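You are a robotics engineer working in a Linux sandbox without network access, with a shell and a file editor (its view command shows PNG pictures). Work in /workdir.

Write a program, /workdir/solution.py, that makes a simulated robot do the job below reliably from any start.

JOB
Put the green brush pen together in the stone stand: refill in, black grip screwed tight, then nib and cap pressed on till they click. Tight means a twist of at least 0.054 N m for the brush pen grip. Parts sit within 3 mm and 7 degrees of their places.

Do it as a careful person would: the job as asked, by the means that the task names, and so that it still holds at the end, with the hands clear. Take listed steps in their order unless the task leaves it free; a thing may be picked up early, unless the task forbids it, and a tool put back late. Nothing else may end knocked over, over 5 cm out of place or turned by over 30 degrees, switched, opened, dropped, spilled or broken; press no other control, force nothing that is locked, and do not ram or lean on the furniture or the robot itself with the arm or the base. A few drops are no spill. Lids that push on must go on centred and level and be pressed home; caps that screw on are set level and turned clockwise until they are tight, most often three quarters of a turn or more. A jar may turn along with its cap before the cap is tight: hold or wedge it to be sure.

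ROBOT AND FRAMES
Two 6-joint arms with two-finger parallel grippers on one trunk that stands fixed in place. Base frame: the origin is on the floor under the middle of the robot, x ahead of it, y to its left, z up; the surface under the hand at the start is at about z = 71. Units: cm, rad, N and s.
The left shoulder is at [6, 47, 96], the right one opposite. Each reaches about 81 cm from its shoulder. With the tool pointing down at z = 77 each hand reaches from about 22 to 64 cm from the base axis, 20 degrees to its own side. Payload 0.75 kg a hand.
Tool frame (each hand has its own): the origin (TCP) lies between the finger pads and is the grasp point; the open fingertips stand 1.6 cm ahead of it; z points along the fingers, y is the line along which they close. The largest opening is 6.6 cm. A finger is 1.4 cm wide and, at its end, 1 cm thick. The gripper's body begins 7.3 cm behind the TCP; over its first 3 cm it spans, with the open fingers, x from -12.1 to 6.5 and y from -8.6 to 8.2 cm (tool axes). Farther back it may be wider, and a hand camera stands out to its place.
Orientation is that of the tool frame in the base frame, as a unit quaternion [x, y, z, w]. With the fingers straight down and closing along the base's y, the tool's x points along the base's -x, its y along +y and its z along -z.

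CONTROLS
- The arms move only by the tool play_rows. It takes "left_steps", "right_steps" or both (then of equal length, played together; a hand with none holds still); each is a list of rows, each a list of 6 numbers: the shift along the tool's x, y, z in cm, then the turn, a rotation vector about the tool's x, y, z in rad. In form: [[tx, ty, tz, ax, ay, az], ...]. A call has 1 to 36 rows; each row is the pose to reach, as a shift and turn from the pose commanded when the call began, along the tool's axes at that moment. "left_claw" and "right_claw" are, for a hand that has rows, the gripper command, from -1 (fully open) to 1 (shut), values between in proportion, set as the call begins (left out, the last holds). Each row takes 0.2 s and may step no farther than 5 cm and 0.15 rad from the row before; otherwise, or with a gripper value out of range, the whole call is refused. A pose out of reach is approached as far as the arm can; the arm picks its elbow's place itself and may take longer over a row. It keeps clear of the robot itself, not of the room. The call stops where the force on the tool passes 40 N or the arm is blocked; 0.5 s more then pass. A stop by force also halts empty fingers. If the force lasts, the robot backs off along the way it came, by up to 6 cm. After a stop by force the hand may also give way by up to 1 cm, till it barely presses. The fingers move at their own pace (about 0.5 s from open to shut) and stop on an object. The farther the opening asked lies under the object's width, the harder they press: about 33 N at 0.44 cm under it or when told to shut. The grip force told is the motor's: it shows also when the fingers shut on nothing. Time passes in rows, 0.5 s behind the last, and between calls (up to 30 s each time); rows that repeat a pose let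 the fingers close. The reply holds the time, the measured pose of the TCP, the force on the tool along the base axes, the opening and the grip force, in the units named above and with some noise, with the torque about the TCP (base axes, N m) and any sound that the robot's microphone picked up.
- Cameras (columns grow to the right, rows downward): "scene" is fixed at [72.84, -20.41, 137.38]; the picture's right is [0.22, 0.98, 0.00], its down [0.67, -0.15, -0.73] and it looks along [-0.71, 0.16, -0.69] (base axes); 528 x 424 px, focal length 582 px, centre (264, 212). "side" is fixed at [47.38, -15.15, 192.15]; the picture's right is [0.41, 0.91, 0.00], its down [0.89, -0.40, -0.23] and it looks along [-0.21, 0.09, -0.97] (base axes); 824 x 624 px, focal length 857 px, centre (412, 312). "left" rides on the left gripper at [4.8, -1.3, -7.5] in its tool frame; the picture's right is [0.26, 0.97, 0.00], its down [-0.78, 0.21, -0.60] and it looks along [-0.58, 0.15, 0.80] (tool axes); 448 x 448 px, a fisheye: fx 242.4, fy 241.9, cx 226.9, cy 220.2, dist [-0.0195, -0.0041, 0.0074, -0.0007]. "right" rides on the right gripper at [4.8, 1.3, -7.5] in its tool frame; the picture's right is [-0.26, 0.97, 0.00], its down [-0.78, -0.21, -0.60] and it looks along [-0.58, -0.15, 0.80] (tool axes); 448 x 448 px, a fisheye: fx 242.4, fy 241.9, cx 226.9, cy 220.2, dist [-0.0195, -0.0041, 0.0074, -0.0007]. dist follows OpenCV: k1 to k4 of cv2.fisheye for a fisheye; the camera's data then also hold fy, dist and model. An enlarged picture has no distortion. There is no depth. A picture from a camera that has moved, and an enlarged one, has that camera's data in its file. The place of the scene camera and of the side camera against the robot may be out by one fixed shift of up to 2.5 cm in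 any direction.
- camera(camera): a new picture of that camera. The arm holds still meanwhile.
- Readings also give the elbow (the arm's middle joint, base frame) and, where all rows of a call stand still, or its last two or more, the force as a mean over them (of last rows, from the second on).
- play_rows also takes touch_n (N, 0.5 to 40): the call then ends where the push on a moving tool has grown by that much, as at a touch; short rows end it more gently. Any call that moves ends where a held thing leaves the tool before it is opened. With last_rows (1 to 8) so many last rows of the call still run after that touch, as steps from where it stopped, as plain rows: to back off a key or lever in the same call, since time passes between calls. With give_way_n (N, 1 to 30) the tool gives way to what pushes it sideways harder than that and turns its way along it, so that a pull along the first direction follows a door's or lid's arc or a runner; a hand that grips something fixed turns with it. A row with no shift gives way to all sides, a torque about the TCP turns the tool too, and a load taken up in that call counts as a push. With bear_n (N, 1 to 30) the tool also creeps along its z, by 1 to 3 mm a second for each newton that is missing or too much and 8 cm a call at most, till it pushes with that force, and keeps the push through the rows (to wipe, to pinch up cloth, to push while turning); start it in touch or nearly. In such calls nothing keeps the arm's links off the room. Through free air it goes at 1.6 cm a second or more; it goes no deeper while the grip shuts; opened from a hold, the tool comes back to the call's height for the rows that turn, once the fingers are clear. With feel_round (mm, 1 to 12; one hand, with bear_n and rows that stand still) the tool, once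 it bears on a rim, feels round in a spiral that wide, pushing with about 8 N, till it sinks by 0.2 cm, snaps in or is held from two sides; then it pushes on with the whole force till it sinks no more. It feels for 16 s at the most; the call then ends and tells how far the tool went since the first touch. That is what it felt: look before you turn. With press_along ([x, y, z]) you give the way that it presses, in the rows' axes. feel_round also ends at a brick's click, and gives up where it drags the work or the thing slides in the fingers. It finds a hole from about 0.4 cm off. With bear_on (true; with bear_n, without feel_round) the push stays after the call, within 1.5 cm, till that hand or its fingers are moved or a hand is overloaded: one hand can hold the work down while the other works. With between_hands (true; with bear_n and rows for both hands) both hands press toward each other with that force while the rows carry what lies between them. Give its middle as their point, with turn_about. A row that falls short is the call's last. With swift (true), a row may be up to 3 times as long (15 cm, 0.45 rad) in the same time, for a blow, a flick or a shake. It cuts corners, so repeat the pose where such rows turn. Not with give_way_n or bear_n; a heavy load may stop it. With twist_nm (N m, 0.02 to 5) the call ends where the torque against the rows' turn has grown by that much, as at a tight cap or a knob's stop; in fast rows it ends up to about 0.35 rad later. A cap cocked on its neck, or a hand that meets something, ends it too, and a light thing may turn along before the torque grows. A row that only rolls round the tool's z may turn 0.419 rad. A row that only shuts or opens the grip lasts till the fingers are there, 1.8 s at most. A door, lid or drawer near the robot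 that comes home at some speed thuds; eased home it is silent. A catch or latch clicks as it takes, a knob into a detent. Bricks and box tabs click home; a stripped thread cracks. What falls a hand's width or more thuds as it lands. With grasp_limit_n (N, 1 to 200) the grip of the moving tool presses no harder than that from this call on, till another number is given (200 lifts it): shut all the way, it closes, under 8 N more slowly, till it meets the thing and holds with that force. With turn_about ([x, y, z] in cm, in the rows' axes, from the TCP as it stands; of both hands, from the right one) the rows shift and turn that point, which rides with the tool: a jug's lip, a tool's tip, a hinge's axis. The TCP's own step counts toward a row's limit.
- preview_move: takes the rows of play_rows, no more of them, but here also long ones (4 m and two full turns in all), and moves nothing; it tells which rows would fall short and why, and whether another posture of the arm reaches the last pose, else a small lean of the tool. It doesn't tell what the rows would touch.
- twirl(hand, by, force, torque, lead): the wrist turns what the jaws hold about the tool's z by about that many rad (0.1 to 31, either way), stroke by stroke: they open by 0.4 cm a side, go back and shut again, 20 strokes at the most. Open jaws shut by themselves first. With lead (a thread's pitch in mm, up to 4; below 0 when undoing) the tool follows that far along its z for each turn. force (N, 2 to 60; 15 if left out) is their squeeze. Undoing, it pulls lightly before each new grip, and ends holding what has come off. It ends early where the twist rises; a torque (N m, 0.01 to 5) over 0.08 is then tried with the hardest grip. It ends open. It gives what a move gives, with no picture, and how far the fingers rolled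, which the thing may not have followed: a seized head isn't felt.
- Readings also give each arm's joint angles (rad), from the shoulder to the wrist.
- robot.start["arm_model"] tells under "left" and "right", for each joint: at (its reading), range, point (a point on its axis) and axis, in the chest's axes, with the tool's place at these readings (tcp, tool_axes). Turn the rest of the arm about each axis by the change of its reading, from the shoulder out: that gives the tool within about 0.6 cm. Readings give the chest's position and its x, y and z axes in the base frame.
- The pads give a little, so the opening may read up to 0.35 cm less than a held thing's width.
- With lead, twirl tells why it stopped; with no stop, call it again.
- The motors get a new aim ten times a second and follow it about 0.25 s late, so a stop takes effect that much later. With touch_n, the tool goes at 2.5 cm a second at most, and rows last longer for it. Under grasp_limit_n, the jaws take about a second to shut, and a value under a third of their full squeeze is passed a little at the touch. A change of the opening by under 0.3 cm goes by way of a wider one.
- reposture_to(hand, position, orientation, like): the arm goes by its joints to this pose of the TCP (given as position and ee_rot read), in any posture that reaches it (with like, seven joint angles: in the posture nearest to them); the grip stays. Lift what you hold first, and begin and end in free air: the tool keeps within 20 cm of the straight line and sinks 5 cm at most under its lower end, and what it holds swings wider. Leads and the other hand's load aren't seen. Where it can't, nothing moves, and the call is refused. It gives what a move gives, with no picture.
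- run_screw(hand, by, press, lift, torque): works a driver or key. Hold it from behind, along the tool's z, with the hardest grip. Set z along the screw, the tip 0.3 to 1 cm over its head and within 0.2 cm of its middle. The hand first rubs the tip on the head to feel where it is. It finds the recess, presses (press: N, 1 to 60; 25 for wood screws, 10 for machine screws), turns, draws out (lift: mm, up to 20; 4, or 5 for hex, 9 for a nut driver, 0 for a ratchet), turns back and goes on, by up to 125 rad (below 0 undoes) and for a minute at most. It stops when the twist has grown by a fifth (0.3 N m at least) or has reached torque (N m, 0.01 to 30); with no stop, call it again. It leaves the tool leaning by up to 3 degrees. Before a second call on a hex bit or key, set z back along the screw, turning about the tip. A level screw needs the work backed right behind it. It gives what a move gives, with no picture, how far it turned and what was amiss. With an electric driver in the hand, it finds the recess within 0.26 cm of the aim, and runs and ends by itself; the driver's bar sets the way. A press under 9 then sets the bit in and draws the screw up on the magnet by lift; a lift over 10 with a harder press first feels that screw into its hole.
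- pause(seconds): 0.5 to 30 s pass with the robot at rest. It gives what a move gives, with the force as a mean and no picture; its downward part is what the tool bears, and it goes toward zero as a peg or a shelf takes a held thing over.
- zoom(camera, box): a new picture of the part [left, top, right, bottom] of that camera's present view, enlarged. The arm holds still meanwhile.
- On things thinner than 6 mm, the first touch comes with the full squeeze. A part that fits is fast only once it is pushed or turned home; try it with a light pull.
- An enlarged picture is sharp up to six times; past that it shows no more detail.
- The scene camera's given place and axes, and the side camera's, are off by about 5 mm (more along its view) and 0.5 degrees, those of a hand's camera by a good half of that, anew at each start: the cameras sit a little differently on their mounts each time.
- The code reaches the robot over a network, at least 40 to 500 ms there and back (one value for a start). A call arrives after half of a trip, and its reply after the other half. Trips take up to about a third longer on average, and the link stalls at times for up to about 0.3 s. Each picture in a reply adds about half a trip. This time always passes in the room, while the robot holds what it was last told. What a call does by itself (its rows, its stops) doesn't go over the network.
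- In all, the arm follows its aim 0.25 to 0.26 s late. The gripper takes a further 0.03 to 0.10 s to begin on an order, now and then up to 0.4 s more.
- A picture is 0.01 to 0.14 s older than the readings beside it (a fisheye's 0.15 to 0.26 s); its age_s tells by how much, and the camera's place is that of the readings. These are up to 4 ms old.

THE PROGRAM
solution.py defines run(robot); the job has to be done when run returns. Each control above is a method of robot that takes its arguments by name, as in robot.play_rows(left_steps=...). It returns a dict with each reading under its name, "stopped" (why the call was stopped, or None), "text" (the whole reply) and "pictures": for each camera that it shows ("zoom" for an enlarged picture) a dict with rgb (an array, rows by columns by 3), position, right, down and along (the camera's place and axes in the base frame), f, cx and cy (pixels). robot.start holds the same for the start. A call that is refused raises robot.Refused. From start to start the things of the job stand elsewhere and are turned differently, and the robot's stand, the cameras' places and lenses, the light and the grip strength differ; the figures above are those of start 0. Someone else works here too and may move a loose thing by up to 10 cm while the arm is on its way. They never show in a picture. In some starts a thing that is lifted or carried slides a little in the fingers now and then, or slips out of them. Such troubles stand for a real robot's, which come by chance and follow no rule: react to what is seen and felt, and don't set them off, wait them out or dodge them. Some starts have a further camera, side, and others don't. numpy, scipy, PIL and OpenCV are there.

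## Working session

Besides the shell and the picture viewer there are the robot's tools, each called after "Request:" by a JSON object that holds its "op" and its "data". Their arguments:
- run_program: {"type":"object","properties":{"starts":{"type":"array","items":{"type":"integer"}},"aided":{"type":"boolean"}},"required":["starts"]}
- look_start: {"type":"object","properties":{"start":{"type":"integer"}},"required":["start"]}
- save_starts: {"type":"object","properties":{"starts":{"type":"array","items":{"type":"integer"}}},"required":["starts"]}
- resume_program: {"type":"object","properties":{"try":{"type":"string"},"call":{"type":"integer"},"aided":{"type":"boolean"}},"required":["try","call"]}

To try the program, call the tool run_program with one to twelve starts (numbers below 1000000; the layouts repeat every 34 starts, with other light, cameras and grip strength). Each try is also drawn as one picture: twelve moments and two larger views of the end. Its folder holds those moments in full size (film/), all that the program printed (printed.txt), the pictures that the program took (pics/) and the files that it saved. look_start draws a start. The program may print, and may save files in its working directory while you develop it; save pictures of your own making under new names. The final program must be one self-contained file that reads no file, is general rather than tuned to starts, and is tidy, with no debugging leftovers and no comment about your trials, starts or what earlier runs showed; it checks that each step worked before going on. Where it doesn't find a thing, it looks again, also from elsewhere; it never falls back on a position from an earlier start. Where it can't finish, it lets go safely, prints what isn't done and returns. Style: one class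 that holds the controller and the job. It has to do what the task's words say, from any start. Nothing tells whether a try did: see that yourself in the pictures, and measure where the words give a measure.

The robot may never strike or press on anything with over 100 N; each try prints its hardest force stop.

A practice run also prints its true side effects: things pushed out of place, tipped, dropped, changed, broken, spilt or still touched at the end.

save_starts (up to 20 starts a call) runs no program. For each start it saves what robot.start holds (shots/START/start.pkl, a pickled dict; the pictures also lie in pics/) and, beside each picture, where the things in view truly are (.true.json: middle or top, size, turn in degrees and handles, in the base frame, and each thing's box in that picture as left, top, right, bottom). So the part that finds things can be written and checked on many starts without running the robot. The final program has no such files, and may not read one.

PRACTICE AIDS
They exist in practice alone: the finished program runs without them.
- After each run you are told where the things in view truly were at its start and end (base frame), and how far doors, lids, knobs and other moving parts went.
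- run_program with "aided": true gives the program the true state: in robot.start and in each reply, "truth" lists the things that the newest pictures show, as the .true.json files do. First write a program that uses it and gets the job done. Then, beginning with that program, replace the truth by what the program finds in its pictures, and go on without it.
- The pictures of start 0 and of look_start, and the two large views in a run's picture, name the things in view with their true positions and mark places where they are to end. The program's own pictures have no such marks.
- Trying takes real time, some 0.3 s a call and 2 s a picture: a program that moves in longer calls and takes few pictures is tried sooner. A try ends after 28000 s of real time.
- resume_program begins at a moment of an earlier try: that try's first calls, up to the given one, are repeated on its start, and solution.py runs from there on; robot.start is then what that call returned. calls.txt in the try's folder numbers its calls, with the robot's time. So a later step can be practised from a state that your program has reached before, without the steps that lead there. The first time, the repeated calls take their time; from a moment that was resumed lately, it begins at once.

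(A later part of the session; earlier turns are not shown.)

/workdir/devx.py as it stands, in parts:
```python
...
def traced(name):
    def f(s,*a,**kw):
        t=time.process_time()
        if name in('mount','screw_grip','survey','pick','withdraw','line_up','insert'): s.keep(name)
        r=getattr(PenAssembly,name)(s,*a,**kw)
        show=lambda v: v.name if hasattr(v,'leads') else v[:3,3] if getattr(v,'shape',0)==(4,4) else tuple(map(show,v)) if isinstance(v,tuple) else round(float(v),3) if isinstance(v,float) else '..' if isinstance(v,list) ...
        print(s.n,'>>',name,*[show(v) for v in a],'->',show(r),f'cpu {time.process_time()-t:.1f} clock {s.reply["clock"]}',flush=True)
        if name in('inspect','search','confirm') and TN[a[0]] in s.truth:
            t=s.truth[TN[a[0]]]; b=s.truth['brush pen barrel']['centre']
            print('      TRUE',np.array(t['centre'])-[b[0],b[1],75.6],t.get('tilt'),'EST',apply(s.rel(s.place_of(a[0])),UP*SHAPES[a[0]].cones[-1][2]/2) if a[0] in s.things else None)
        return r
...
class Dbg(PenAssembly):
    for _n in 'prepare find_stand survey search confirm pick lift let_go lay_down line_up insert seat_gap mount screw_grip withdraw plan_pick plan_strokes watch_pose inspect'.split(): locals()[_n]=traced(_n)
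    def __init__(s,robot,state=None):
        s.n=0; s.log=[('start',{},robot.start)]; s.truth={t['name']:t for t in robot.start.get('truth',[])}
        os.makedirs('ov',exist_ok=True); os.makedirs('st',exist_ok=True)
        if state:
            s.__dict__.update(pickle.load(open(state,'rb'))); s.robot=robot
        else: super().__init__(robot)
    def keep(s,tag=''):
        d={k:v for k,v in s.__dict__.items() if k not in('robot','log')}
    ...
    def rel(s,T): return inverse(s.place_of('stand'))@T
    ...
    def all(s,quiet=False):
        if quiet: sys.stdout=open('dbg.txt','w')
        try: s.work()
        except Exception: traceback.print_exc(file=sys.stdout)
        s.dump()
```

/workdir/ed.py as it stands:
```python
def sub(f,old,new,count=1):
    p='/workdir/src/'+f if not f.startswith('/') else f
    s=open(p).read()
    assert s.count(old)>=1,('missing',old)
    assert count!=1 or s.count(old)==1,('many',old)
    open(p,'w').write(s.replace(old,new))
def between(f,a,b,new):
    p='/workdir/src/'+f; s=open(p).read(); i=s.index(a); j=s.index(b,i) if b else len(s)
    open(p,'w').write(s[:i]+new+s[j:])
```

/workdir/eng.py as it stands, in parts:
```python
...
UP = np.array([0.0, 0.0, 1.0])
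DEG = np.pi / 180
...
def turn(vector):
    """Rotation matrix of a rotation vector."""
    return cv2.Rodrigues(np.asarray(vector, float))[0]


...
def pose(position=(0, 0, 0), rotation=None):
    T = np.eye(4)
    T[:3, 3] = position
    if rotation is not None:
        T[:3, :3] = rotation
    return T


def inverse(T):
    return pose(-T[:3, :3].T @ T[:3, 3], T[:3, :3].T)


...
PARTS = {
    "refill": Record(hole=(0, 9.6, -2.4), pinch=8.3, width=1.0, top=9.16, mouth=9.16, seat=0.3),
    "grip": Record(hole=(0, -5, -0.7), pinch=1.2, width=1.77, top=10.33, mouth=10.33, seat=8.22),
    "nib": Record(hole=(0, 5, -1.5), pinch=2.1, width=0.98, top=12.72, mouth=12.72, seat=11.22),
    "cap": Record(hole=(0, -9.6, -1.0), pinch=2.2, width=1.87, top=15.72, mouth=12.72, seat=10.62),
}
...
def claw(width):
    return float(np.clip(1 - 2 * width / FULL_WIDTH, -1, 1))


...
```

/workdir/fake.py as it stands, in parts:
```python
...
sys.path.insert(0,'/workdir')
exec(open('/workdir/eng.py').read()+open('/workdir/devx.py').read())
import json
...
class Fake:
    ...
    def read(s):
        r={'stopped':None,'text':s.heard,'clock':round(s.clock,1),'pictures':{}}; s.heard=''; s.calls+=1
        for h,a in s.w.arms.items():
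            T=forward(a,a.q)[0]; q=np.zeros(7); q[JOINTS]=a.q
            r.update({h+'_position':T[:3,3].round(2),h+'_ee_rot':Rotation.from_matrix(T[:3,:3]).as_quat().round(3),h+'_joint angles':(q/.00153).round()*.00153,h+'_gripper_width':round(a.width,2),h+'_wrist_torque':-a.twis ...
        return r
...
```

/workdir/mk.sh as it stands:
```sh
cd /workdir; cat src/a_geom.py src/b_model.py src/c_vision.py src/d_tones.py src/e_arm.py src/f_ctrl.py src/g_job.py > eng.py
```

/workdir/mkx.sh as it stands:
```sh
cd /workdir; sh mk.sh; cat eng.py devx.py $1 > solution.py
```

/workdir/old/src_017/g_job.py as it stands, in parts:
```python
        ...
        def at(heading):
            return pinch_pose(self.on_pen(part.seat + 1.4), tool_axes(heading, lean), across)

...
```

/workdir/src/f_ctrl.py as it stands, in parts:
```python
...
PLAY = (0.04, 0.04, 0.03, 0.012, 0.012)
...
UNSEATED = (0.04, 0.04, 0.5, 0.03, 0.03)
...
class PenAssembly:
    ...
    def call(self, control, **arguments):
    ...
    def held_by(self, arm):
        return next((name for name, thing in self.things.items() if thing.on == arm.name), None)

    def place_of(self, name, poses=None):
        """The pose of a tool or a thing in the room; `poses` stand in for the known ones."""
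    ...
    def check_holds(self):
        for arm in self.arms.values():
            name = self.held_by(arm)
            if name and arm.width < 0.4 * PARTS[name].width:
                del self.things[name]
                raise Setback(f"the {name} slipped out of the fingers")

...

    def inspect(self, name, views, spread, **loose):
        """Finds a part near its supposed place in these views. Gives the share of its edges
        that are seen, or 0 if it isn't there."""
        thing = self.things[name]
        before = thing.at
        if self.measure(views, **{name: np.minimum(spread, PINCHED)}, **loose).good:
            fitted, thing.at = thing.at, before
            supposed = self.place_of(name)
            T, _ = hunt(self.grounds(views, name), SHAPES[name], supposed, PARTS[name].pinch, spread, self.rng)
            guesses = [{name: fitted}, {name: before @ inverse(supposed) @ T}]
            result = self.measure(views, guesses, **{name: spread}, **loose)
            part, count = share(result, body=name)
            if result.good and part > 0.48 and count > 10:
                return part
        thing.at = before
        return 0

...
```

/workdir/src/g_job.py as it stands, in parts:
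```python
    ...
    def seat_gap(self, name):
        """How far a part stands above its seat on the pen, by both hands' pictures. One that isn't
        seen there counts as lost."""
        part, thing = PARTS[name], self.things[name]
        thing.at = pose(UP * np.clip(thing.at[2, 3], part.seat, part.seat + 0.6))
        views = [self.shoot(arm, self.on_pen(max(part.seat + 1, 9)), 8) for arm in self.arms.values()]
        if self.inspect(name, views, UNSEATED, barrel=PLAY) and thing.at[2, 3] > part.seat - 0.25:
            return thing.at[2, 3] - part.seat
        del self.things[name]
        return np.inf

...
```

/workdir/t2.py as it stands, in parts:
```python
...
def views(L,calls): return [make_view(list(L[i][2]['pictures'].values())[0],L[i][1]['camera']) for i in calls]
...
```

```bash
cd /workdir && python - <<'E'
from ed import *
sub('f_ctrl.py','''    def inspect(self, name, views, spread, **loose):
        """Finds a part near its supposed place in these views. Gives the share of its edges
        that are seen, or 0 if it isn't there."""''','''    def inspect(self, name, views, spread, *others, **loose):
        """Finds a part near its supposed place, or near these other poses, in these views.
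        Gives the share of its edges that are seen, or 0 if it isn't there."""''')
sub('f_ctrl.py','guesses = [{name: fitted}, {name: before @ inverse(supposed) @ T}]','guesses = [{name: at} for at in (fitted, before @ inverse(supposed) @ T, *others)]')
sub('g_job.py','''        if self.inspect(name, views, UNSEATED, barrel=PLAY) and thing.at[2, 3] > part.seat - 0.25:
''','''        seen = self.inspect(name, views, UNSEATED, pose(UP * part.seat), barrel=PLAY)
        if seen and thing.at[2, 3] > part.seat - 0.25:
''')
sub('/workdir/devx.py',"v.name if hasattr(v,'leads') else","v.name if hasattr(v,'leads') else (v.arm.name,round(float(v.lean),2)) if hasattr(v,'lean') else")
sub('/workdir/devx.py',"plan_strokes watch_pose","plan_strokes stroke watch_pose")
E
cat > xt.py <<'E'
class Trouble(Dbg):
    fault=None; slid=(); mid=False
    def drop(s,arm):
        n=s.held_by(arm); print(s.n,'## DROP',n,s.fault,s.rel(s.place_of(n))[:3,3]); s.fault=None
        s.call('play_rows',**{arm.name+'_steps':[[0.]*6]*2,arm.name+'_claw':claw(arm.width+1)})
        s.call('play_rows',**{arm.name+'_steps':[[0.]*6]*3,arm.name+'_claw':1.})
        s.check_holds()
    def lift(s,arm,name):
        super().lift(arm,name)
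        if s.fault==(name,'low'): s.drop(arm)
        if s.fault==(name,'mid'): s.mid=True
    def follow(s,arm,path,*a,**kw):
        if s.mid and s.held_by(arm) and len(path)>3:
            s.mid=False; super().follow(arm,path[:len(path)*2//3],*a,**kw); s.drop(arm)
        return super().follow(arm,path,*a,**kw)
    def line_up(s,arm,name,height):
        if s.fault==(name,'top'): s.drop(arm)
        if name in s.slid:
            s.slid=[n for n in s.slid if n!=name]; g=np.random.default_rng(s.n); th=s.things[name]; p=pose(UP*PARTS[name].pinch)
            dz,dx,a=g.uniform(-.8,.8),g.uniform(-.2,.2),g.uniform(-.2,.2); print(s.n,'## SLIDE',name,dz,dx,a/DEG)
            th.at=th.at@p@pose([dx,0,dz],turn([0,a,0]))@inverse(p)
        return super().line_up(arm,name,height)
def run(robot):
    out=sys.stdout; S=int(os.getcwd().split('start')[-1]); k=S//34%12
    s=Trouble(robot); s.fault=(list(PARTS)[k//3],('low','mid','top')[k%3]); f=s.fault; s.slid=[n for n in PARTS if n!=f[0]]
    s.all(True)
    sys.stdout.close(); sys.stdout=out
    L=open('dbg.txt').read().split('\n'); print(f,sum('Setback' in l for l in L),'setbacks;',L[-2][:150])
E
sh mkx.sh xt.py; python - <<'E'
lay=[11,12,15,7,8,6,20,14,3,24,21,10]
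print([34*(48+k)+l for k,l in enumerate(lay)])
E
```

```text
[1643, 1678, 1715, 1741, 1776, 1808, 1856, 1884, 1907, 1962, 1993, 2016]
```

Request:
{"op": "run_program", "data": {"starts": [1643,1678,1715,1741,1776,1808,1856,1884,1907,1962,1993,2016], "aided": true}}

```text
start 1643: the program ran to its end; ended at 807 s after 287 calls; force stops 0; side effects: none; picture: runs/025_start1643/film.png
truly, at the start (base frame, cm): ink refill middle [39.0, 7.6, 78.2], turned -90.0 degrees; brush pen grip middle [39.0, -7.0, 77.1], turned -90.0 degrees; brush nib middle [39.0, 3.0, 76.3], turned -90.0 degrees; green brush pen cap middle [39.0, -11.6, 77.4], turned -90.0 degrees; brush pen barrel middle [39.0, -2.0, 77.4], turned -90.0 degrees; stone pen stand middle [37.0, -2.0, 73.3], turned -90.0 degrees
truly, at the end (base frame, cm): ink refill middle [39.0, -2.1, 78.1], turned -120.0 degrees; brush pen grip middle [39.0, -2.0, 83.2], turned -129.0 degrees; brush nib middle [39.0, -2.0, 86.2], turned -49.0 degrees; green brush pen cap middle [39.0, -2.0, 86.2], turned -143.0 degrees; brush pen barrel middle [39.0, -2.0, 77.4], turned -90.0 degrees; stone pen stand middle [37.0, -2.0, 73.3], turned -90.0 degrees; left table drawer middle [44.1, -22.0, 61.2], slid to 0.0 (shut 0.0, open 28.0); sponge middle [62.0, 14.0, 72.6]; long double marker cap middle [65.2, -21.7, 71.6], turned 81.0 degrees; short red twin marker cap middle [60.8, -37.0, 71.4], turned 92.0 degrees; short grey twin marker cap middle [61.0, -37.7, 72.1], turned 92.0 degrees; white gel pen middle [63.6, -34.4, 71.4], turned -90.0 degrees; thick black marker middle [68.2, -19.7, 71.8], turned -97.0 degrees
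truly, parts that move: left table drawer slides from 0 (shut) to 280 (open) mm: 0 at the start, 0 to 0 on the way, 0 at the end; pen button slides from 0 (shut) to 5 (open) mm: -0 at the start, -0 to -0 on the way, -0 at the end; broad pen nib turns from 0 (shut) to 2 (open) degrees: 0 at the start, 0 to 0 on the way, 0 at the end
('refill', 'low') 1 setbacks; The brush pen is put together.

start 1678: the program ran to its end; ended at 788 s after 310 calls; force stops 0; side effects: none; picture: runs/025_start1678/film.png
truly, at the start (base frame, cm): ink refill middle [39.0, 2.6, 78.2], turned -90.0 degrees; brush pen grip middle [39.0, -12.0, 77.1], turned -90.0 degrees; brush nib middle [39.0, -2.0, 76.3], turned -90.0 degrees; green brush pen cap middle [39.0, -16.6, 77.4], turned -90.0 degrees; brush pen barrel middle [39.0, -7.0, 77.4], turned -90.0 degrees; broad pen nib middle [62.6, -28.4, 71.4], turned to 0.0 degrees (shut 0.0, open 2.0); stone pen stand middle [37.0, -7.0, 73.3], turned -90.0 degrees; short grey twin marker cap middle [61.0, -42.7, 72.1], turned 92.0 degrees; long double marker cap middle [65.2, -26.7, 71.6], turned 81.0 degrees; short red twin marker cap middle [60.8, -42.0, 71.4], turned 92.0 degrees; white gel pen middle [63.6, -39.4, 71.4], turned -90.0 degrees; frosted gel pen middle [65.0, -37.0, 71.4], turned -97.0 degrees; short fine liner cap middle [60.6, -44.9, 71.4], turned 90.0 degrees; thick black marker middle [68.2, -24.7, 71.8], turned -97.0 degrees; blue gel pen middle [64.0, -43.6, 71.9], turned -89.0 degrees; grey twin-tip pen middle [68.7, -29.5, 71.4], turned -100.0 degrees
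truly, at the end (base frame, cm): ink refill middle [39.0, -7.1, 78.1], turned -150.0 degrees; brush pen grip middle [39.0, -7.0, 83.2], turned -145.0 degrees; brush nib middle [39.0, -7.0, 86.2], turned -47.0 degrees; green brush pen cap middle [39.0, -7.0, 86.2], turned -140.0 degrees; brush pen barrel middle [39.0, -7.0, 77.4], turned -90.0 degrees; stone pen stand middle [37.0, -7.0, 73.3], turned -90.0 degrees; left table drawer middle [44.1, -27.0, 61.2], slid to 0.0 (shut 0.0, open 28.0); sponge middle [62.0, 9.0, 72.6]; broad pen nib middle [62.6, -28.4, 71.4], turned to 0.0 degrees (shut 0.0, open 2.0); long double marker cap middle [65.2, -26.7, 71.6], turned 81.0 degrees
truly, parts that move: broad pen nib turns from 0 (shut) to 2 (open) degrees: 0 at the start, 0 to 0 on the way, 0 at the end; left table drawer slides from 0 (shut) to 280 (open) mm: 0 at the start, 0 to 0 on the way, 0 at the end; pen button slides from 0 (shut) to 5 (open) mm: -0 at the start, -0 to -0 on the way, -0 at the end
('refill', 'mid') 1 setbacks; The brush pen is put together.

start 1715: the program ran to its end; ended at 862 s after 320 calls; force stops 0; side effects: none; picture: runs/025_start1715/film.png
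truly, at the start (base frame, cm): ink refill middle [39.0, 12.6, 78.2], turned -90.0 degrees; brush pen grip middle [39.0, -2.0, 77.1], turned -90.0 degrees; brush nib middle [39.0, 8.0, 76.3], turned -90.0 degrees; green brush pen cap middle [39.0, -6.6, 77.4], turned -90.0 degrees; brush pen barrel middle [39.0, 3.0, 77.4], turned -90.0 degrees; stone pen stand middle [37.0, 3.0, 73.3], turned -90.0 degrees; broad pen nib middle [62.6, -18.4, 71.4], turned to 0.0 degrees (shut 0.0, open 2.0); left table drawer middle [44.2, -17.0, 61.2], slid to 0.0 (shut 0.0, open 28.0); long double marker cap middle [65.2, -16.7, 71.6], turned 81.0 degrees
truly, at the end (base frame, cm): ink refill middle [39.0, 3.0, 78.1], turned -86.0 degrees; brush pen grip middle [39.0, 3.0, 83.2], turned -122.0 degrees; brush nib middle [39.0, 3.0, 86.2], turned -34.0 degrees; green brush pen cap middle [48.0, -2.3, 73.8], turned -120.0 degrees; brush pen barrel middle [39.0, 3.0, 77.4], turned -90.0 degrees; stone pen stand middle [37.0, 3.0, 73.3], turned -90.0 degrees; left table drawer middle [44.2, -17.0, 61.2], slid to 0.0 (shut 0.0, open 28.0); sponge middle [62.0, 19.0, 72.6]; broad pen nib middle [62.6, -18.4, 71.4], turned to 0.0 degrees (shut 0.0, open 2.0); long double marker cap middle [65.2, -16.7, 71.6], turned 81.0 degrees; short red twin marker cap middle [60.8, -32.0, 71.4], turned 92.0 degrees; short grey twin marker cap middle [61.0, -32.6, 72.1], turned 92.0 degrees; white gel pen middle [63.6, -29.4, 71.4], turned -90.0 degrees; thick black marker middle [68.2, -14.7, 71.8], turned -97.0 degrees; frosted gel pen middle [65.0, -26.9, 71.4], turned -97.0 degrees; olive gel pen middle [68.3, -12.1, 71.4], turned -94.0 degrees
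truly, parts that move: broad pen nib turns from 0 (shut) to 2 (open) degrees: 0 at the start, 0 to 0 on the way, 0 at the end; left table drawer slides from 0 (shut) to 280 (open) mm: 0 at the start, 0 to 0 on the way, 0 at the end
('refill', 'top') 9 setbacks; Not done: pressing the cap on

start 1741: the program ran to its end; ended at 410 s after 132 calls; force stops 0; side effects: none; picture: runs/025_start1741/film.png
truly, at the start (base frame, cm): ink refill middle [44.0, 7.6, 78.2], turned -90.0 degrees; brush pen grip middle [44.0, -7.0, 77.1], turned -90.0 degrees; brush nib middle [44.0, 3.0, 76.3], turned -90.0 degrees; green brush pen cap middle [44.0, -11.6, 77.4], turned -90.0 degrees; brush pen barrel middle [44.0, -2.0, 77.4], turned -90.0 degrees; stone pen stand middle [42.0, -2.0, 73.3], turned -90.0 degrees
truly, at the end (base frame, cm): ink refill middle [43.9, -2.0, 78.1], turned -176.0 degrees; brush pen grip middle [46.6, -6.3, 76.5], turned -38.0 degrees; brush nib middle [44.0, 3.0, 76.3], turned -90.0 degrees; green brush pen cap middle [44.0, -11.6, 77.4], turned -90.0 degrees; brush pen barrel middle [44.0, -2.0, 77.4], turned -90.0 degrees; stone pen stand middle [42.0, -2.0, 73.3], turned -90.0 degrees; left table drawer middle [49.1, -22.0, 61.2], slid to 0.0 (shut 0.0, open 28.0); sponge middle [67.0, 14.0, 72.6]; broad pen nib middle [67.6, -23.4, 71.4], turned to 0.0 degrees (shut 0.0, open 2.0); long double marker cap middle [70.2, -21.7, 71.6], turned 81.0 degrees
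truly, parts that move: left table drawer slides from 0 (shut) to 280 (open) mm: 0 at the start, 0 to 0 on the way, 0 at the end; broad pen nib turns from 0 (shut) to 2 (open) degrees: 0 at the start, 0 to 0 on the way, 0 at the end; pen button slides from 0 (shut) to 5 (open) mm: -0 at the start, -0 to -0 on the way, -0 at the end
('grip', 'low') 10 setbacks; Not done: screwing the grip tight, pressing the nib on, pressing the cap on

start 1776: the program ran to its end; ended at 845 s after 299 calls; force stops 0; side effects: none; picture: runs/025_start1776/film.png
truly, at the start (base frame, cm): ink refill middle [34.0, 7.6, 78.2], turned -90.0 degrees; brush pen grip middle [34.0, -7.0, 77.1], turned -90.0 degrees; brush nib middle [34.0, 3.0, 76.3], turned -90.0 degrees; green brush pen cap middle [34.0, -11.6, 77.4], turned -90.0 degrees; brush pen barrel middle [34.0, -2.0, 77.4], turned -90.0 degrees; stone pen stand middle [32.0, -2.0, 73.3], turned -90.0 degrees; long double marker cap middle [60.2, -21.7, 71.6], turned 81.0 degrees; grey rollerball pen middle [63.4, -13.5, 71.5], turned -92.0 degrees; thick black marker middle [63.2, -19.7, 71.8], turned -97.0 degrees; olive gel pen middle [63.3, -17.1, 71.4], turned -94.0 degrees; grey twin-tip pen middle [63.7, -24.5, 71.4], turned -100.0 degrees; frosted gel pen middle [60.0, -32.0, 71.4], turned -97.0 degrees; white gel pen middle [58.6, -34.4, 71.4], turned -90.0 degrees; peach gel pen middle [64.6, -23.5, 71.5], turned -99.0 degrees; short red twin marker cap middle [55.8, -37.0, 71.4], turned 92.0 degrees; short grey twin marker cap middle [56.0, -37.7, 72.1], turned 92.0 degrees
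truly, at the end (base frame, cm): ink refill middle [34.0, -2.1, 78.1], turned -59.0 degrees; brush pen grip middle [34.0, -2.0, 83.2], turned -119.0 degrees; brush nib middle [34.0, -2.0, 86.2], turned -33.0 degrees; green brush pen cap middle [34.0, -2.0, 86.2], turned -142.0 degrees; brush pen barrel middle [34.0, -2.0, 77.4], turned -90.0 degrees; stone pen stand middle [32.0, -2.0, 73.3], turned -90.0 degrees; left table drawer middle [39.1, -22.0, 61.2], slid to 0.0 (shut 0.0, open 28.0); sponge middle [57.0, 14.0, 72.6]; long double marker cap middle [60.2, -21.7, 71.6], turned 81.0 degrees; short red twin marker cap middle [55.8, -37.0, 71.4], turned 92.0 degrees; short grey twin marker cap middle [56.0, -37.7, 72.1], turned 92.0 degrees; white gel pen middle [58.6, -34.4, 71.4], turned -90.0 degrees; thick black marker middle [63.2, -19.7, 71.8], turned -97.0 degrees; frosted gel pen middle [60.0, -32.0, 71.4], turned -97.0 degrees; olive gel pen middle [63.3, -17.1, 71.4], turned -94.0 degrees; grey rollerball pen middle [63.4, -13.5, 71.5], turned -92.0 degrees
truly, parts that move: left table drawer slides from 0 (shut) to 280 (open) mm: 0 at the start, 0 to 0 on the way, 0 at the end; broad pen nib turns from 0 (shut) to 2 (open) degrees: 0 at the start, 0 to 0 on the way, 0 at the end; pen button slides from 0 (shut) to 5 (open) mm: -0 at the start, -0 to -0 on the way, -0 at the end
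('grip', 'mid') 5 setbacks; The brush pen is put together.

start 1808: the program ran to its end; ended at 762 s after 257 calls; force stops 0; side effects: none; picture: runs/025_start1808/film.png
truly, at the start (base frame, cm): ink refill middle [39.0, -2.4, 78.2], turned -90.0 degrees; brush pen grip middle [39.0, -17.0, 77.1], turned -90.0 degrees; brush nib middle [39.0, -7.0, 76.3], turned -90.0 degrees; green brush pen cap middle [39.0, -21.6, 77.4], turned -90.0 degrees; brush pen barrel middle [39.0, -12.0, 77.4], turned -90.0 degrees; stone pen stand middle [37.0, -12.0, 73.3], turned -90.0 degrees; sponge middle [62.0, 4.0, 72.6]; left table drawer middle [44.1, -32.0, 61.2], slid to 0.0 (shut 0.0, open 28.0); short grey twin marker cap middle [60.9, -47.7, 72.1], turned 92.0 degrees; short red twin marker cap middle [60.8, -47.0, 71.4], turned 92.0 degrees; long double marker cap middle [65.2, -31.7, 71.6], turned 81.0 degrees; white gel pen middle [63.6, -44.4, 71.4], turned -90.0 degrees; frosted gel pen middle [65.0, -42.0, 71.4], turned -97.0 degrees; blue gel pen middle [64.0, -48.6, 71.9], turned -89.0 degrees; thick black marker middle [68.2, -29.7, 71.8], turned -97.0 degrees; black charcoal pencil middle [65.8, -45.9, 71.4], turned -88.0 degrees
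truly, at the end (base frame, cm): ink refill middle [39.0, -12.0, 78.1], turned -101.0 degrees; brush pen grip middle [39.0, -12.0, 83.2], turned -143.0 degrees; brush nib middle [39.0, -12.0, 86.2], turned -61.0 degrees; green brush pen cap middle [39.0, -12.0, 86.2], turned -156.0 degrees; brush pen barrel middle [39.0, -12.0, 77.4], turned -90.0 degrees; stone pen stand middle [37.0, -12.0, 73.3], turned -90.0 degrees; sponge middle [62.0, 4.0, 72.6]; left table drawer middle [44.1, -32.0, 61.2], slid to 0.0 (shut 0.0, open 28.0)
truly, parts that move: left table drawer slides from 0 (shut) to 280 (open) mm: 0 at the start, 0 to 0 on the way, 0 at the end; pen button slides from 0 (shut) to 5 (open) mm: -0 at the start, -0 to -0 on the way, -0 at the end; broad pen nib turns from 0 (shut) to 2 (open) degrees: 0 at the start, 0 to 0 on the way, 0 at the end
('grip', 'top') 1 setbacks; The brush pen is put together.

start 1856: the program ran to its end; ended at 832 s after 301 calls; force stops 0; side effects: none; picture: runs/025_start1856/film.png
truly, at the start (base frame, cm): ink refill middle [39.0, 7.6, 78.2], turned -90.0 degrees; brush pen grip middle [39.0, -7.0, 77.1], turned -90.0 degrees; brush nib middle [39.0, 3.0, 76.3], turned -90.0 degrees; green brush pen cap middle [39.0, -11.6, 77.4], turned -90.0 degrees; brush pen barrel middle [39.0, -2.0, 77.4], turned -90.0 degrees; stone pen stand middle [37.0, -2.0, 73.3], turned -90.0 degrees; sponge middle [62.0, 14.0, 72.6]; left table drawer middle [44.1, -22.0, 61.2], slid to 0.0 (shut 0.0, open 28.0); long double marker cap middle [65.2, -21.7, 71.6], turned 81.0 degrees; short red twin marker cap middle [60.8, -37.0, 71.4], turned 92.0 degrees; white gel pen middle [63.6, -34.4, 71.4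], turned -90.0 degrees; dried-out brown marker middle [73.7, 19.6, 71.7], turned -90.0 degrees; frosted gel pen middle [65.0, -32.0, 71.4], turned -97.0 degrees; thick black marker middle [68.2, -19.7, 71.8], turned -97.0 degrees; olive gel pen middle [68.3, -17.1, 71.4], turned -94.0 degrees; grey rollerball pen middle [68.4, -13.5, 71.5], turned -92.0 degrees
truly, at the end (base frame, cm): ink refill middle [38.9, -2.0, 78.1], turned -150.0 degrees; brush pen grip middle [39.0, -2.0, 83.2], turned -133.0 degrees; brush nib middle [39.0, -2.0, 86.2], turned -89.0 degrees; green brush pen cap middle [39.0, -2.0, 86.2], turned -145.0 degrees; brush pen barrel middle [39.0, -2.0, 77.4], turned -90.0 degrees; stone pen stand middle [37.0, -2.0, 73.3], turned -90.0 degrees; left table drawer middle [44.1, -22.0, 61.2], slid to 0.0 (shut 0.0, open 28.0); sponge middle [62.0, 14.0, 72.6]; long double marker cap middle [65.2, -21.7, 71.6], turned 81.0 degrees; short red twin marker cap middle [60.8, -37.0, 71.4], turned 92.0 degrees; short grey twin marker cap middle [61.0, -37.7, 72.1], turned 92.0 degrees; white gel pen middle [63.6, -34.4, 71.4], turned -90.0 degrees; thick black marker middle [68.2, -19.7, 71.8], turned -97.0 degrees
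truly, parts that move: left table drawer slides from 0 (shut) to 280 (open) mm: 0 at the start, 0 to 0 on the way, 0 at the end; pen button slides from 0 (shut) to 5 (open) mm: -0 at the start, -0 to -0 on the way, -0 at the end; broad pen nib turns from 0 (shut) to 2 (open) degrees: 0 at the start, 0 to 0 on the way, 0 at the end
('nib', 'low') 1 setbacks; The brush pen is put together.

start 1884: the program ran to its end; ended at 861 s after 329 calls; force stops 0; side effects: none; picture: runs/025_start1884/film.png
truly, at the start (base frame, cm): ink refill middle [44.0, 17.6, 78.2], turned -90.0 degrees; brush pen grip middle [44.0, 3.0, 77.1], turned -90.0 degrees; brush nib middle [44.0, 13.0, 76.3], turned -90.0 degrees; green brush pen cap middle [44.0, -1.6, 77.4], turned -90.0 degrees; brush pen barrel middle [44.0, 8.0, 77.4], turned -90.0 degrees; stone pen stand middle [42.0, 8.0, 73.3], turned -90.0 degrees; left table drawer middle [49.2, -12.0, 61.2], slid to 0.0 (shut 0.0, open 28.0); broad pen nib middle [67.6, -13.4, 71.4], turned to 0.0 degrees (shut 0.0, open 2.0)
truly, at the end (base frame, cm): ink refill middle [43.9, 8.1, 78.1], turned -116.0 degrees; brush pen grip middle [43.8, 8.1, 83.2], turned -43.0 degrees; brush nib middle [43.8, 8.1, 86.2], turned 45.0 degrees; green brush pen cap middle [43.8, 8.1, 86.2], turned -69.0 degrees; brush pen barrel middle [43.8, 8.1, 77.4], turned -89.0 degrees; stone pen stand middle [41.8, 8.0, 73.3], turned -89.0 degrees; left table drawer middle [49.2, -12.0, 61.2], slid to 0.0 (shut 0.0, open 28.0); broad pen nib middle [67.6, -13.4, 71.4], turned to 0.0 degrees (shut 0.0, open 2.0); sponge middle [67.0, 24.0, 72.6]; long double marker cap middle [70.2, -11.7, 71.6], turned 81.0 degrees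; short red twin marker cap middle [65.8, -27.0, 71.4], turned 92.0 degrees; short grey twin marker cap middle [66.0, -27.6, 72.1], turned 92.0 degrees; white gel pen middle [68.6, -24.4, 71.4], turned -90.0 degrees; thick black marker middle [73.2, -9.7, 71.8], turned -97.0 degrees; frosted gel pen middle [70.0, -21.9, 71.4], turned -97.0 degrees; olive gel pen middle [73.3, -7.1, 71.4], turned -94.0 degrees
truly, parts that move: left table drawer slides from 0 (shut) to 280 (open) mm: 0 at the start, 0 to 0 on the way, 0 at the end; broad pen nib turns from 0 (shut) to 2 (open) degrees: 0 at the start, 0 to 0 on the way, 0 at the end; pen button slides from 0 (shut) to 5 (open) mm: -0 at the start, -0 to -0 on the way, -0 at the end
('nib', 'mid') 3 setbacks; The brush pen is put together.

start 1907: the program ran to its end; ended at 660 s after 238 calls; force stops 0; side effects: none; picture: runs/025_start1907/film.png
truly, at the start (base frame, cm): ink refill middle [44.0, 2.6, 78.2], turned -90.0 degrees; brush pen grip middle [44.0, -12.0, 77.1], turned -90.0 degrees; brush nib middle [44.0, -2.0, 76.3], turned -90.0 degrees; green brush pen cap middle [44.0, -16.6, 77.4], turned -90.0 degrees; brush pen barrel middle [44.0, -7.0, 77.4], turned -90.0 degrees; stone pen stand middle [42.0, -7.0, 73.3], turned -90.0 degrees
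truly, at the end (base frame, cm): ink refill middle [44.0, -7.0, 78.1], turned -29.0 degrees; brush pen grip middle [44.0, -7.0, 83.2], turned -132.0 degrees; brush nib middle [41.7, -1.8, 76.1], turned -155.0 degrees; green brush pen cap middle [44.0, -16.6, 77.4], turned -90.0 degrees; brush pen barrel middle [44.0, -7.0, 77.4], turned -89.0 degrees; stone pen stand middle [42.0, -7.0, 73.3], turned -90.0 degrees; left table drawer middle [49.1, -27.0, 61.2], slid to 0.0 (shut 0.0, open 28.0); sponge middle [67.0, 9.0, 72.6]; broad pen nib middle [67.6, -28.4, 71.4], turned to 0.0 degrees (shut 0.0, open 2.0); long double marker cap middle [70.2, -26.7, 71.6], turned 81.0 degrees
truly, parts that move: left table drawer slides from 0 (shut) to 280 (open) mm: 0 at the start, 0 to 0 on the way, 0 at the end; broad pen nib turns from 0 (shut) to 2 (open) degrees: 0 at the start, 0 to 0 on the way, 0 at the end; pen button slides from 0 (shut) to 5 (open) mm: -0 at the start, -0 to -0 on the way, -0 at the end
('nib', 'top') 8 setbacks; Not done: pressing the nib on, pressing the cap on

start 1962: the program ran to its end; ended at 754 s after 298 calls; force stops 0; side effects: none; picture: runs/025_start1962/film.png
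truly, at the start (base frame, cm): ink refill middle [39.0, 12.6, 78.2], turned -90.0 degrees; brush pen grip middle [39.0, -2.0, 77.1], turned -90.0 degrees; brush nib middle [39.0, 8.0, 76.3], turned -90.0 degrees; green brush pen cap middle [39.0, -6.6, 77.4], turned -90.0 degrees; brush pen barrel middle [39.0, 3.0, 77.4], turned -90.0 degrees; stone pen stand middle [37.0, 3.0, 73.3], turned -90.0 degrees; sponge middle [62.0, 19.0, 72.6]; left table drawer middle [44.2, -17.0, 61.2], slid to 0.0 (shut 0.0, open 28.0); broad pen nib middle [62.6, -18.4, 71.4], turned to 0.0 degrees (shut 0.0, open 2.0); long double marker cap middle [65.2, -16.7, 71.6], turned 81.0 degrees; short grey twin marker cap middle [61.0, -32.6, 72.1], turned 92.0 degrees; short red twin marker cap middle [60.8, -32.0, 71.4], turned 92.0 degrees; white gel pen middle [63.6, -29.4, 71.4], turned -90.0 degrees; frosted gel pen middle [65.0, -26.9, 71.4], turned -97.0 degrees; thick black marker middle [68.2, -14.7, 71.8], turned -97.0 degrees
truly, at the end (base frame, cm): ink refill middle [39.0, 3.0, 78.1], turned -54.0 degrees; brush pen grip middle [39.0, 3.0, 83.2], turned -119.0 degrees; brush nib middle [39.0, 3.0, 86.2], turned -47.0 degrees; green brush pen cap middle [39.0, 3.0, 86.2], turned 6.0 degrees; brush pen barrel middle [39.0, 3.0, 77.4], turned -90.0 degrees; stone pen stand middle [37.0, 3.0, 73.3], turned -90.0 degrees; left table drawer middle [44.2, -17.0, 61.2], slid to 0.0 (shut 0.0, open 28.0); sponge middle [62.0, 19.0, 72.6]; broad pen nib middle [62.6, -18.4, 71.4], turned to 0.0 degrees (shut 0.0, open 2.0); long double marker cap middle [65.2, -16.7, 71.6], turned 81.0 degrees; short red twin marker cap middle [60.8, -32.0, 71.4], turned 92.0 degrees; short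 grey twin marker cap middle [61.0, -32.6, 72.1], turned 92.0 degrees; white gel pen middle [63.6, -29.4, 71.4], turned -90.0 degrees; thick black marker middle [68.2, -14.7, 71.8], turned -97.0 degrees; frosted gel pen middle [65.0, -26.9, 71.4], turned -97.0 degrees; olive gel pen middle [68.3, -12.1, 71.4], turned -94.0 degrees
truly, parts that move: left table drawer slides from 0 (shut) to 280 (open) mm: 0 at the start, 0 to 0 on the way, 0 at the end; broad pen nib turns from 0 (shut) to 2 (open) degrees: 0 at the start, 0 to 0 on the way, 0 at the end; pen button slides from 0 (shut) to 5 (open) mm: -0 at the start, -0 to -0 on the way, -0 at the end
('cap', 'low') 2 setbacks; The brush pen is put together.

start 1993: the program ran to its end; ended at 944 s after 350 calls; force stops 0; side effects: none; picture: runs/025_start1993/film.png
truly, at the start (base frame, cm): ink refill middle [39.0, 2.6, 78.2], turned -90.0 degrees; brush pen grip middle [39.0, -12.0, 77.1], turned -90.0 degrees; brush nib middle [39.0, -2.0, 76.3], turned -90.0 degrees; green brush pen cap middle [39.0, -16.6, 77.4], turned -90.0 degrees; brush pen barrel middle [39.0, -7.0, 77.4], turned -90.0 degrees; stone pen stand middle [37.0, -7.0, 73.3], turned -90.0 degrees; broad pen nib middle [62.6, -28.4, 71.4], turned to 0.0 degrees (shut 0.0, open 2.0); left table drawer middle [44.1, -27.0, 61.2], slid to 0.0 (shut 0.0, open 28.0); short grey twin marker cap middle [61.0, -42.7, 72.1], turned 92.0 degrees; short red twin marker cap middle [60.8, -42.0, 71.4], turned 92.0 degrees; long double marker cap middle [65.2, -26.7, 71.6], turned 81.0 degrees; white gel pen middle [63.6, -39.4, 71.4], turned -90.0 degrees; sponge middle [62.0, 9.0, 72.6]; frosted gel pen middle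 [65.0, -37.0, 71.4], turned -97.0 degrees; short fine liner cap middle [60.6, -44.9, 71.4], turned 90.0 degrees; blue gel pen middle [64.0, -43.6, 71.9], turned -89.0 degrees
truly, at the end (base frame, cm): ink refill middle [38.8, -7.1, 78.1], turned -91.0 degrees; brush pen grip middle [38.8, -7.1, 83.2], turned -133.0 degrees; brush nib middle [38.8, -7.1, 86.2], turned 34.0 degrees; green brush pen cap middle [38.8, -7.1, 86.2], turned 168.0 degrees; brush pen barrel middle [38.8, -7.1, 77.4], turned -91.0 degrees; stone pen stand middle [36.9, -7.1, 73.3], turned -91.0 degrees; left table drawer middle [44.1, -27.0, 61.2], slid to 0.0 (shut 0.0, open 28.0); sponge middle [62.0, 9.0, 72.6]; broad pen nib middle [62.6, -28.4, 71.4], turned to 0.0 degrees (shut 0.0, open 2.0); long double marker cap middle [65.2, -26.7, 71.6], turned 81.0 degrees
truly, parts that move: broad pen nib turns from 0 (shut) to 2 (open) degrees: 0 at the start, 0 to 0 on the way, 0 at the end; left table drawer slides from 0 (shut) to 280 (open) mm: 0 at the start, 0 to 0 on the way, 0 at the end; pen button slides from 0 (shut) to 5 (open) mm: -0 at the start, -0 to -0 on the way, -0 at the end
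('cap', 'mid') 2 setbacks; The brush pen is put together.

start 2016: the program ran to its end; ended at 790 s after 278 calls; force stops 0; side effects: none; picture: runs/025_start2016/film.png
truly, at the start (base frame, cm): ink refill middle [44.0, -2.4, 78.2], turned -90.0 degrees; brush pen grip middle [44.0, -17.0, 77.1], turned -90.0 degrees; brush nib middle [44.0, -7.0, 76.3], turned -90.0 degrees; green brush pen cap middle [44.0, -21.6, 77.4], turned -90.0 degrees; brush pen barrel middle [44.0, -12.0, 77.4], turned -90.0 degrees; stone pen stand middle [42.0, -12.0, 73.3], turned -90.0 degrees; sponge middle [67.0, 4.0, 72.6]
truly, at the end (base frame, cm): ink refill middle [44.0, -12.0, 78.1], turned -98.0 degrees; brush pen grip middle [44.0, -12.0, 83.2], turned -151.0 degrees; brush nib middle [44.0, -12.0, 86.2], turned -61.0 degrees; green brush pen cap middle [44.0, -12.0, 86.2], turned -145.0 degrees; brush pen barrel middle [44.0, -12.0, 77.4], turned -90.0 degrees; stone pen stand middle [42.0, -12.0, 73.3], turned -90.0 degrees; left table drawer middle [49.1, -32.0, 61.2], slid to 0.0 (shut 0.0, open 28.0); sponge middle [67.0, 4.0, 72.6]; broad pen nib middle [67.6, -33.4, 71.4], turned to 0.0 degrees (shut 0.0, open 2.0)
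truly, parts that move: left table drawer slides from 0 (shut) to 280 (open) mm: 0 at the start, 0 to 0 on the way, 0 at the end; broad pen nib turns from 0 (shut) to 2 (open) degrees: 0 at the start, 0 to 0 on the way, 0 at the end; pen button slides from 0 (shut) to 5 (open) mm: -0 at the start, -0 to -0 on the way, -0 at the end
('cap', 'top') 1 setbacks; The brush pen is put together.
```

```bash
cd /workdir; for d in runs/025_*; do echo "== $d"; grep -a "## DROP\|Setback\|Error" $d/dbg.txt | cut -c1-130 | uniq -c; done
```

```text
== runs/025_start1643
      1 32 ## DROP refill ('refill', 'low') [0.08 9.43 2.76]
      1 Setback in putting the refill in: the refill slipped out of the fingers
== runs/025_start1678
      1 38 ## DROP refill ('refill', 'mid') [ 0.18  1.59 10.04]
      1 Setback in putting the refill in: the refill slipped out of the fingers
== runs/025_start1715
      1 39 ## DROP refill ('refill', 'top') [0.07 0.03 8.53]
      1 Setback in putting the refill in: the refill slipped out of the fingers
      8 Setback in pressing the cap on: the cap is not clearly seen in the fingers
== runs/025_start1741
      2 Setback in putting the refill in: the refill is not clearly seen in the fingers
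      1 97 ## DROP grip ('grip', 'low') [ 0.08 -5.07  2.54]
      1 Setback in screwing the grip tight: the grip slipped out of the fingers
      7 Setback in screwing the grip tight: no hand can take the grip where it is
== runs/025_start1776
      1 Setback in putting the refill in: the refill is not clearly seen in the fingers
      1 98 ## DROP grip ('grip', 'mid') [-0.16 -0.21 14.47]
      1 Setback in screwing the grip tight: the grip slipped out of the fingers
      3 Setback in pressing the cap on: the cap is no longer where it was
== runs/025_start1808
      1 77 ## DROP grip ('grip', 'top') [0.09 0.18 9.84]
      1 Setback in screwing the grip tight: the grip slipped out of the fingers
== runs/025_start1856
      1 201 ## DROP nib ('nib', 'low') [0.08 5.04 2.39]
      1 Setback in pressing the nib on: the nib slipped out of the fingers
== runs/025_start1884
      1 Setback in putting the refill in: the refill is not clearly seen in the fingers
      1 200 ## DROP nib ('nib', 'mid') [ 0.11  0.62 14.52]
      1 Setback in pressing the nib on: the nib slipped out of the fingers
      1 Setback in pressing the nib on: the nib is no longer where it was
== runs/025_start1907
      1 202 ## DROP nib ('nib', 'top') [ 0.06 -0.15 12.1 ]
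      1 Setback in pressing the nib on: the nib slipped out of the fingers
      7 Setback in pressing the nib on: no hand can take the nib where it is
== runs/025_start1962
      1 Setback in putting the refill in: the refill is not clearly seen in the fingers
      1 240 ## DROP cap ('cap', 'low') [ 0.04 -9.61  2.37]
      1 Setback in pressing the cap on: the cap slipped out of the fingers
== runs/025_start1993
      1 244 ## DROP cap ('cap', 'mid') [ 0.26 -1.4  16.96]
      1 Setback in pressing the cap on: the cap slipped out of the fingers
      1 Setback in pressing the cap on: the cap is not clearly seen in the fingers
== runs/025_start2016
      1 245 ## DROP cap ('cap', 'top') [-0.1  -0.28 14.82]
      1 Setback in pressing the cap on: the cap slipped out of the fingers
```

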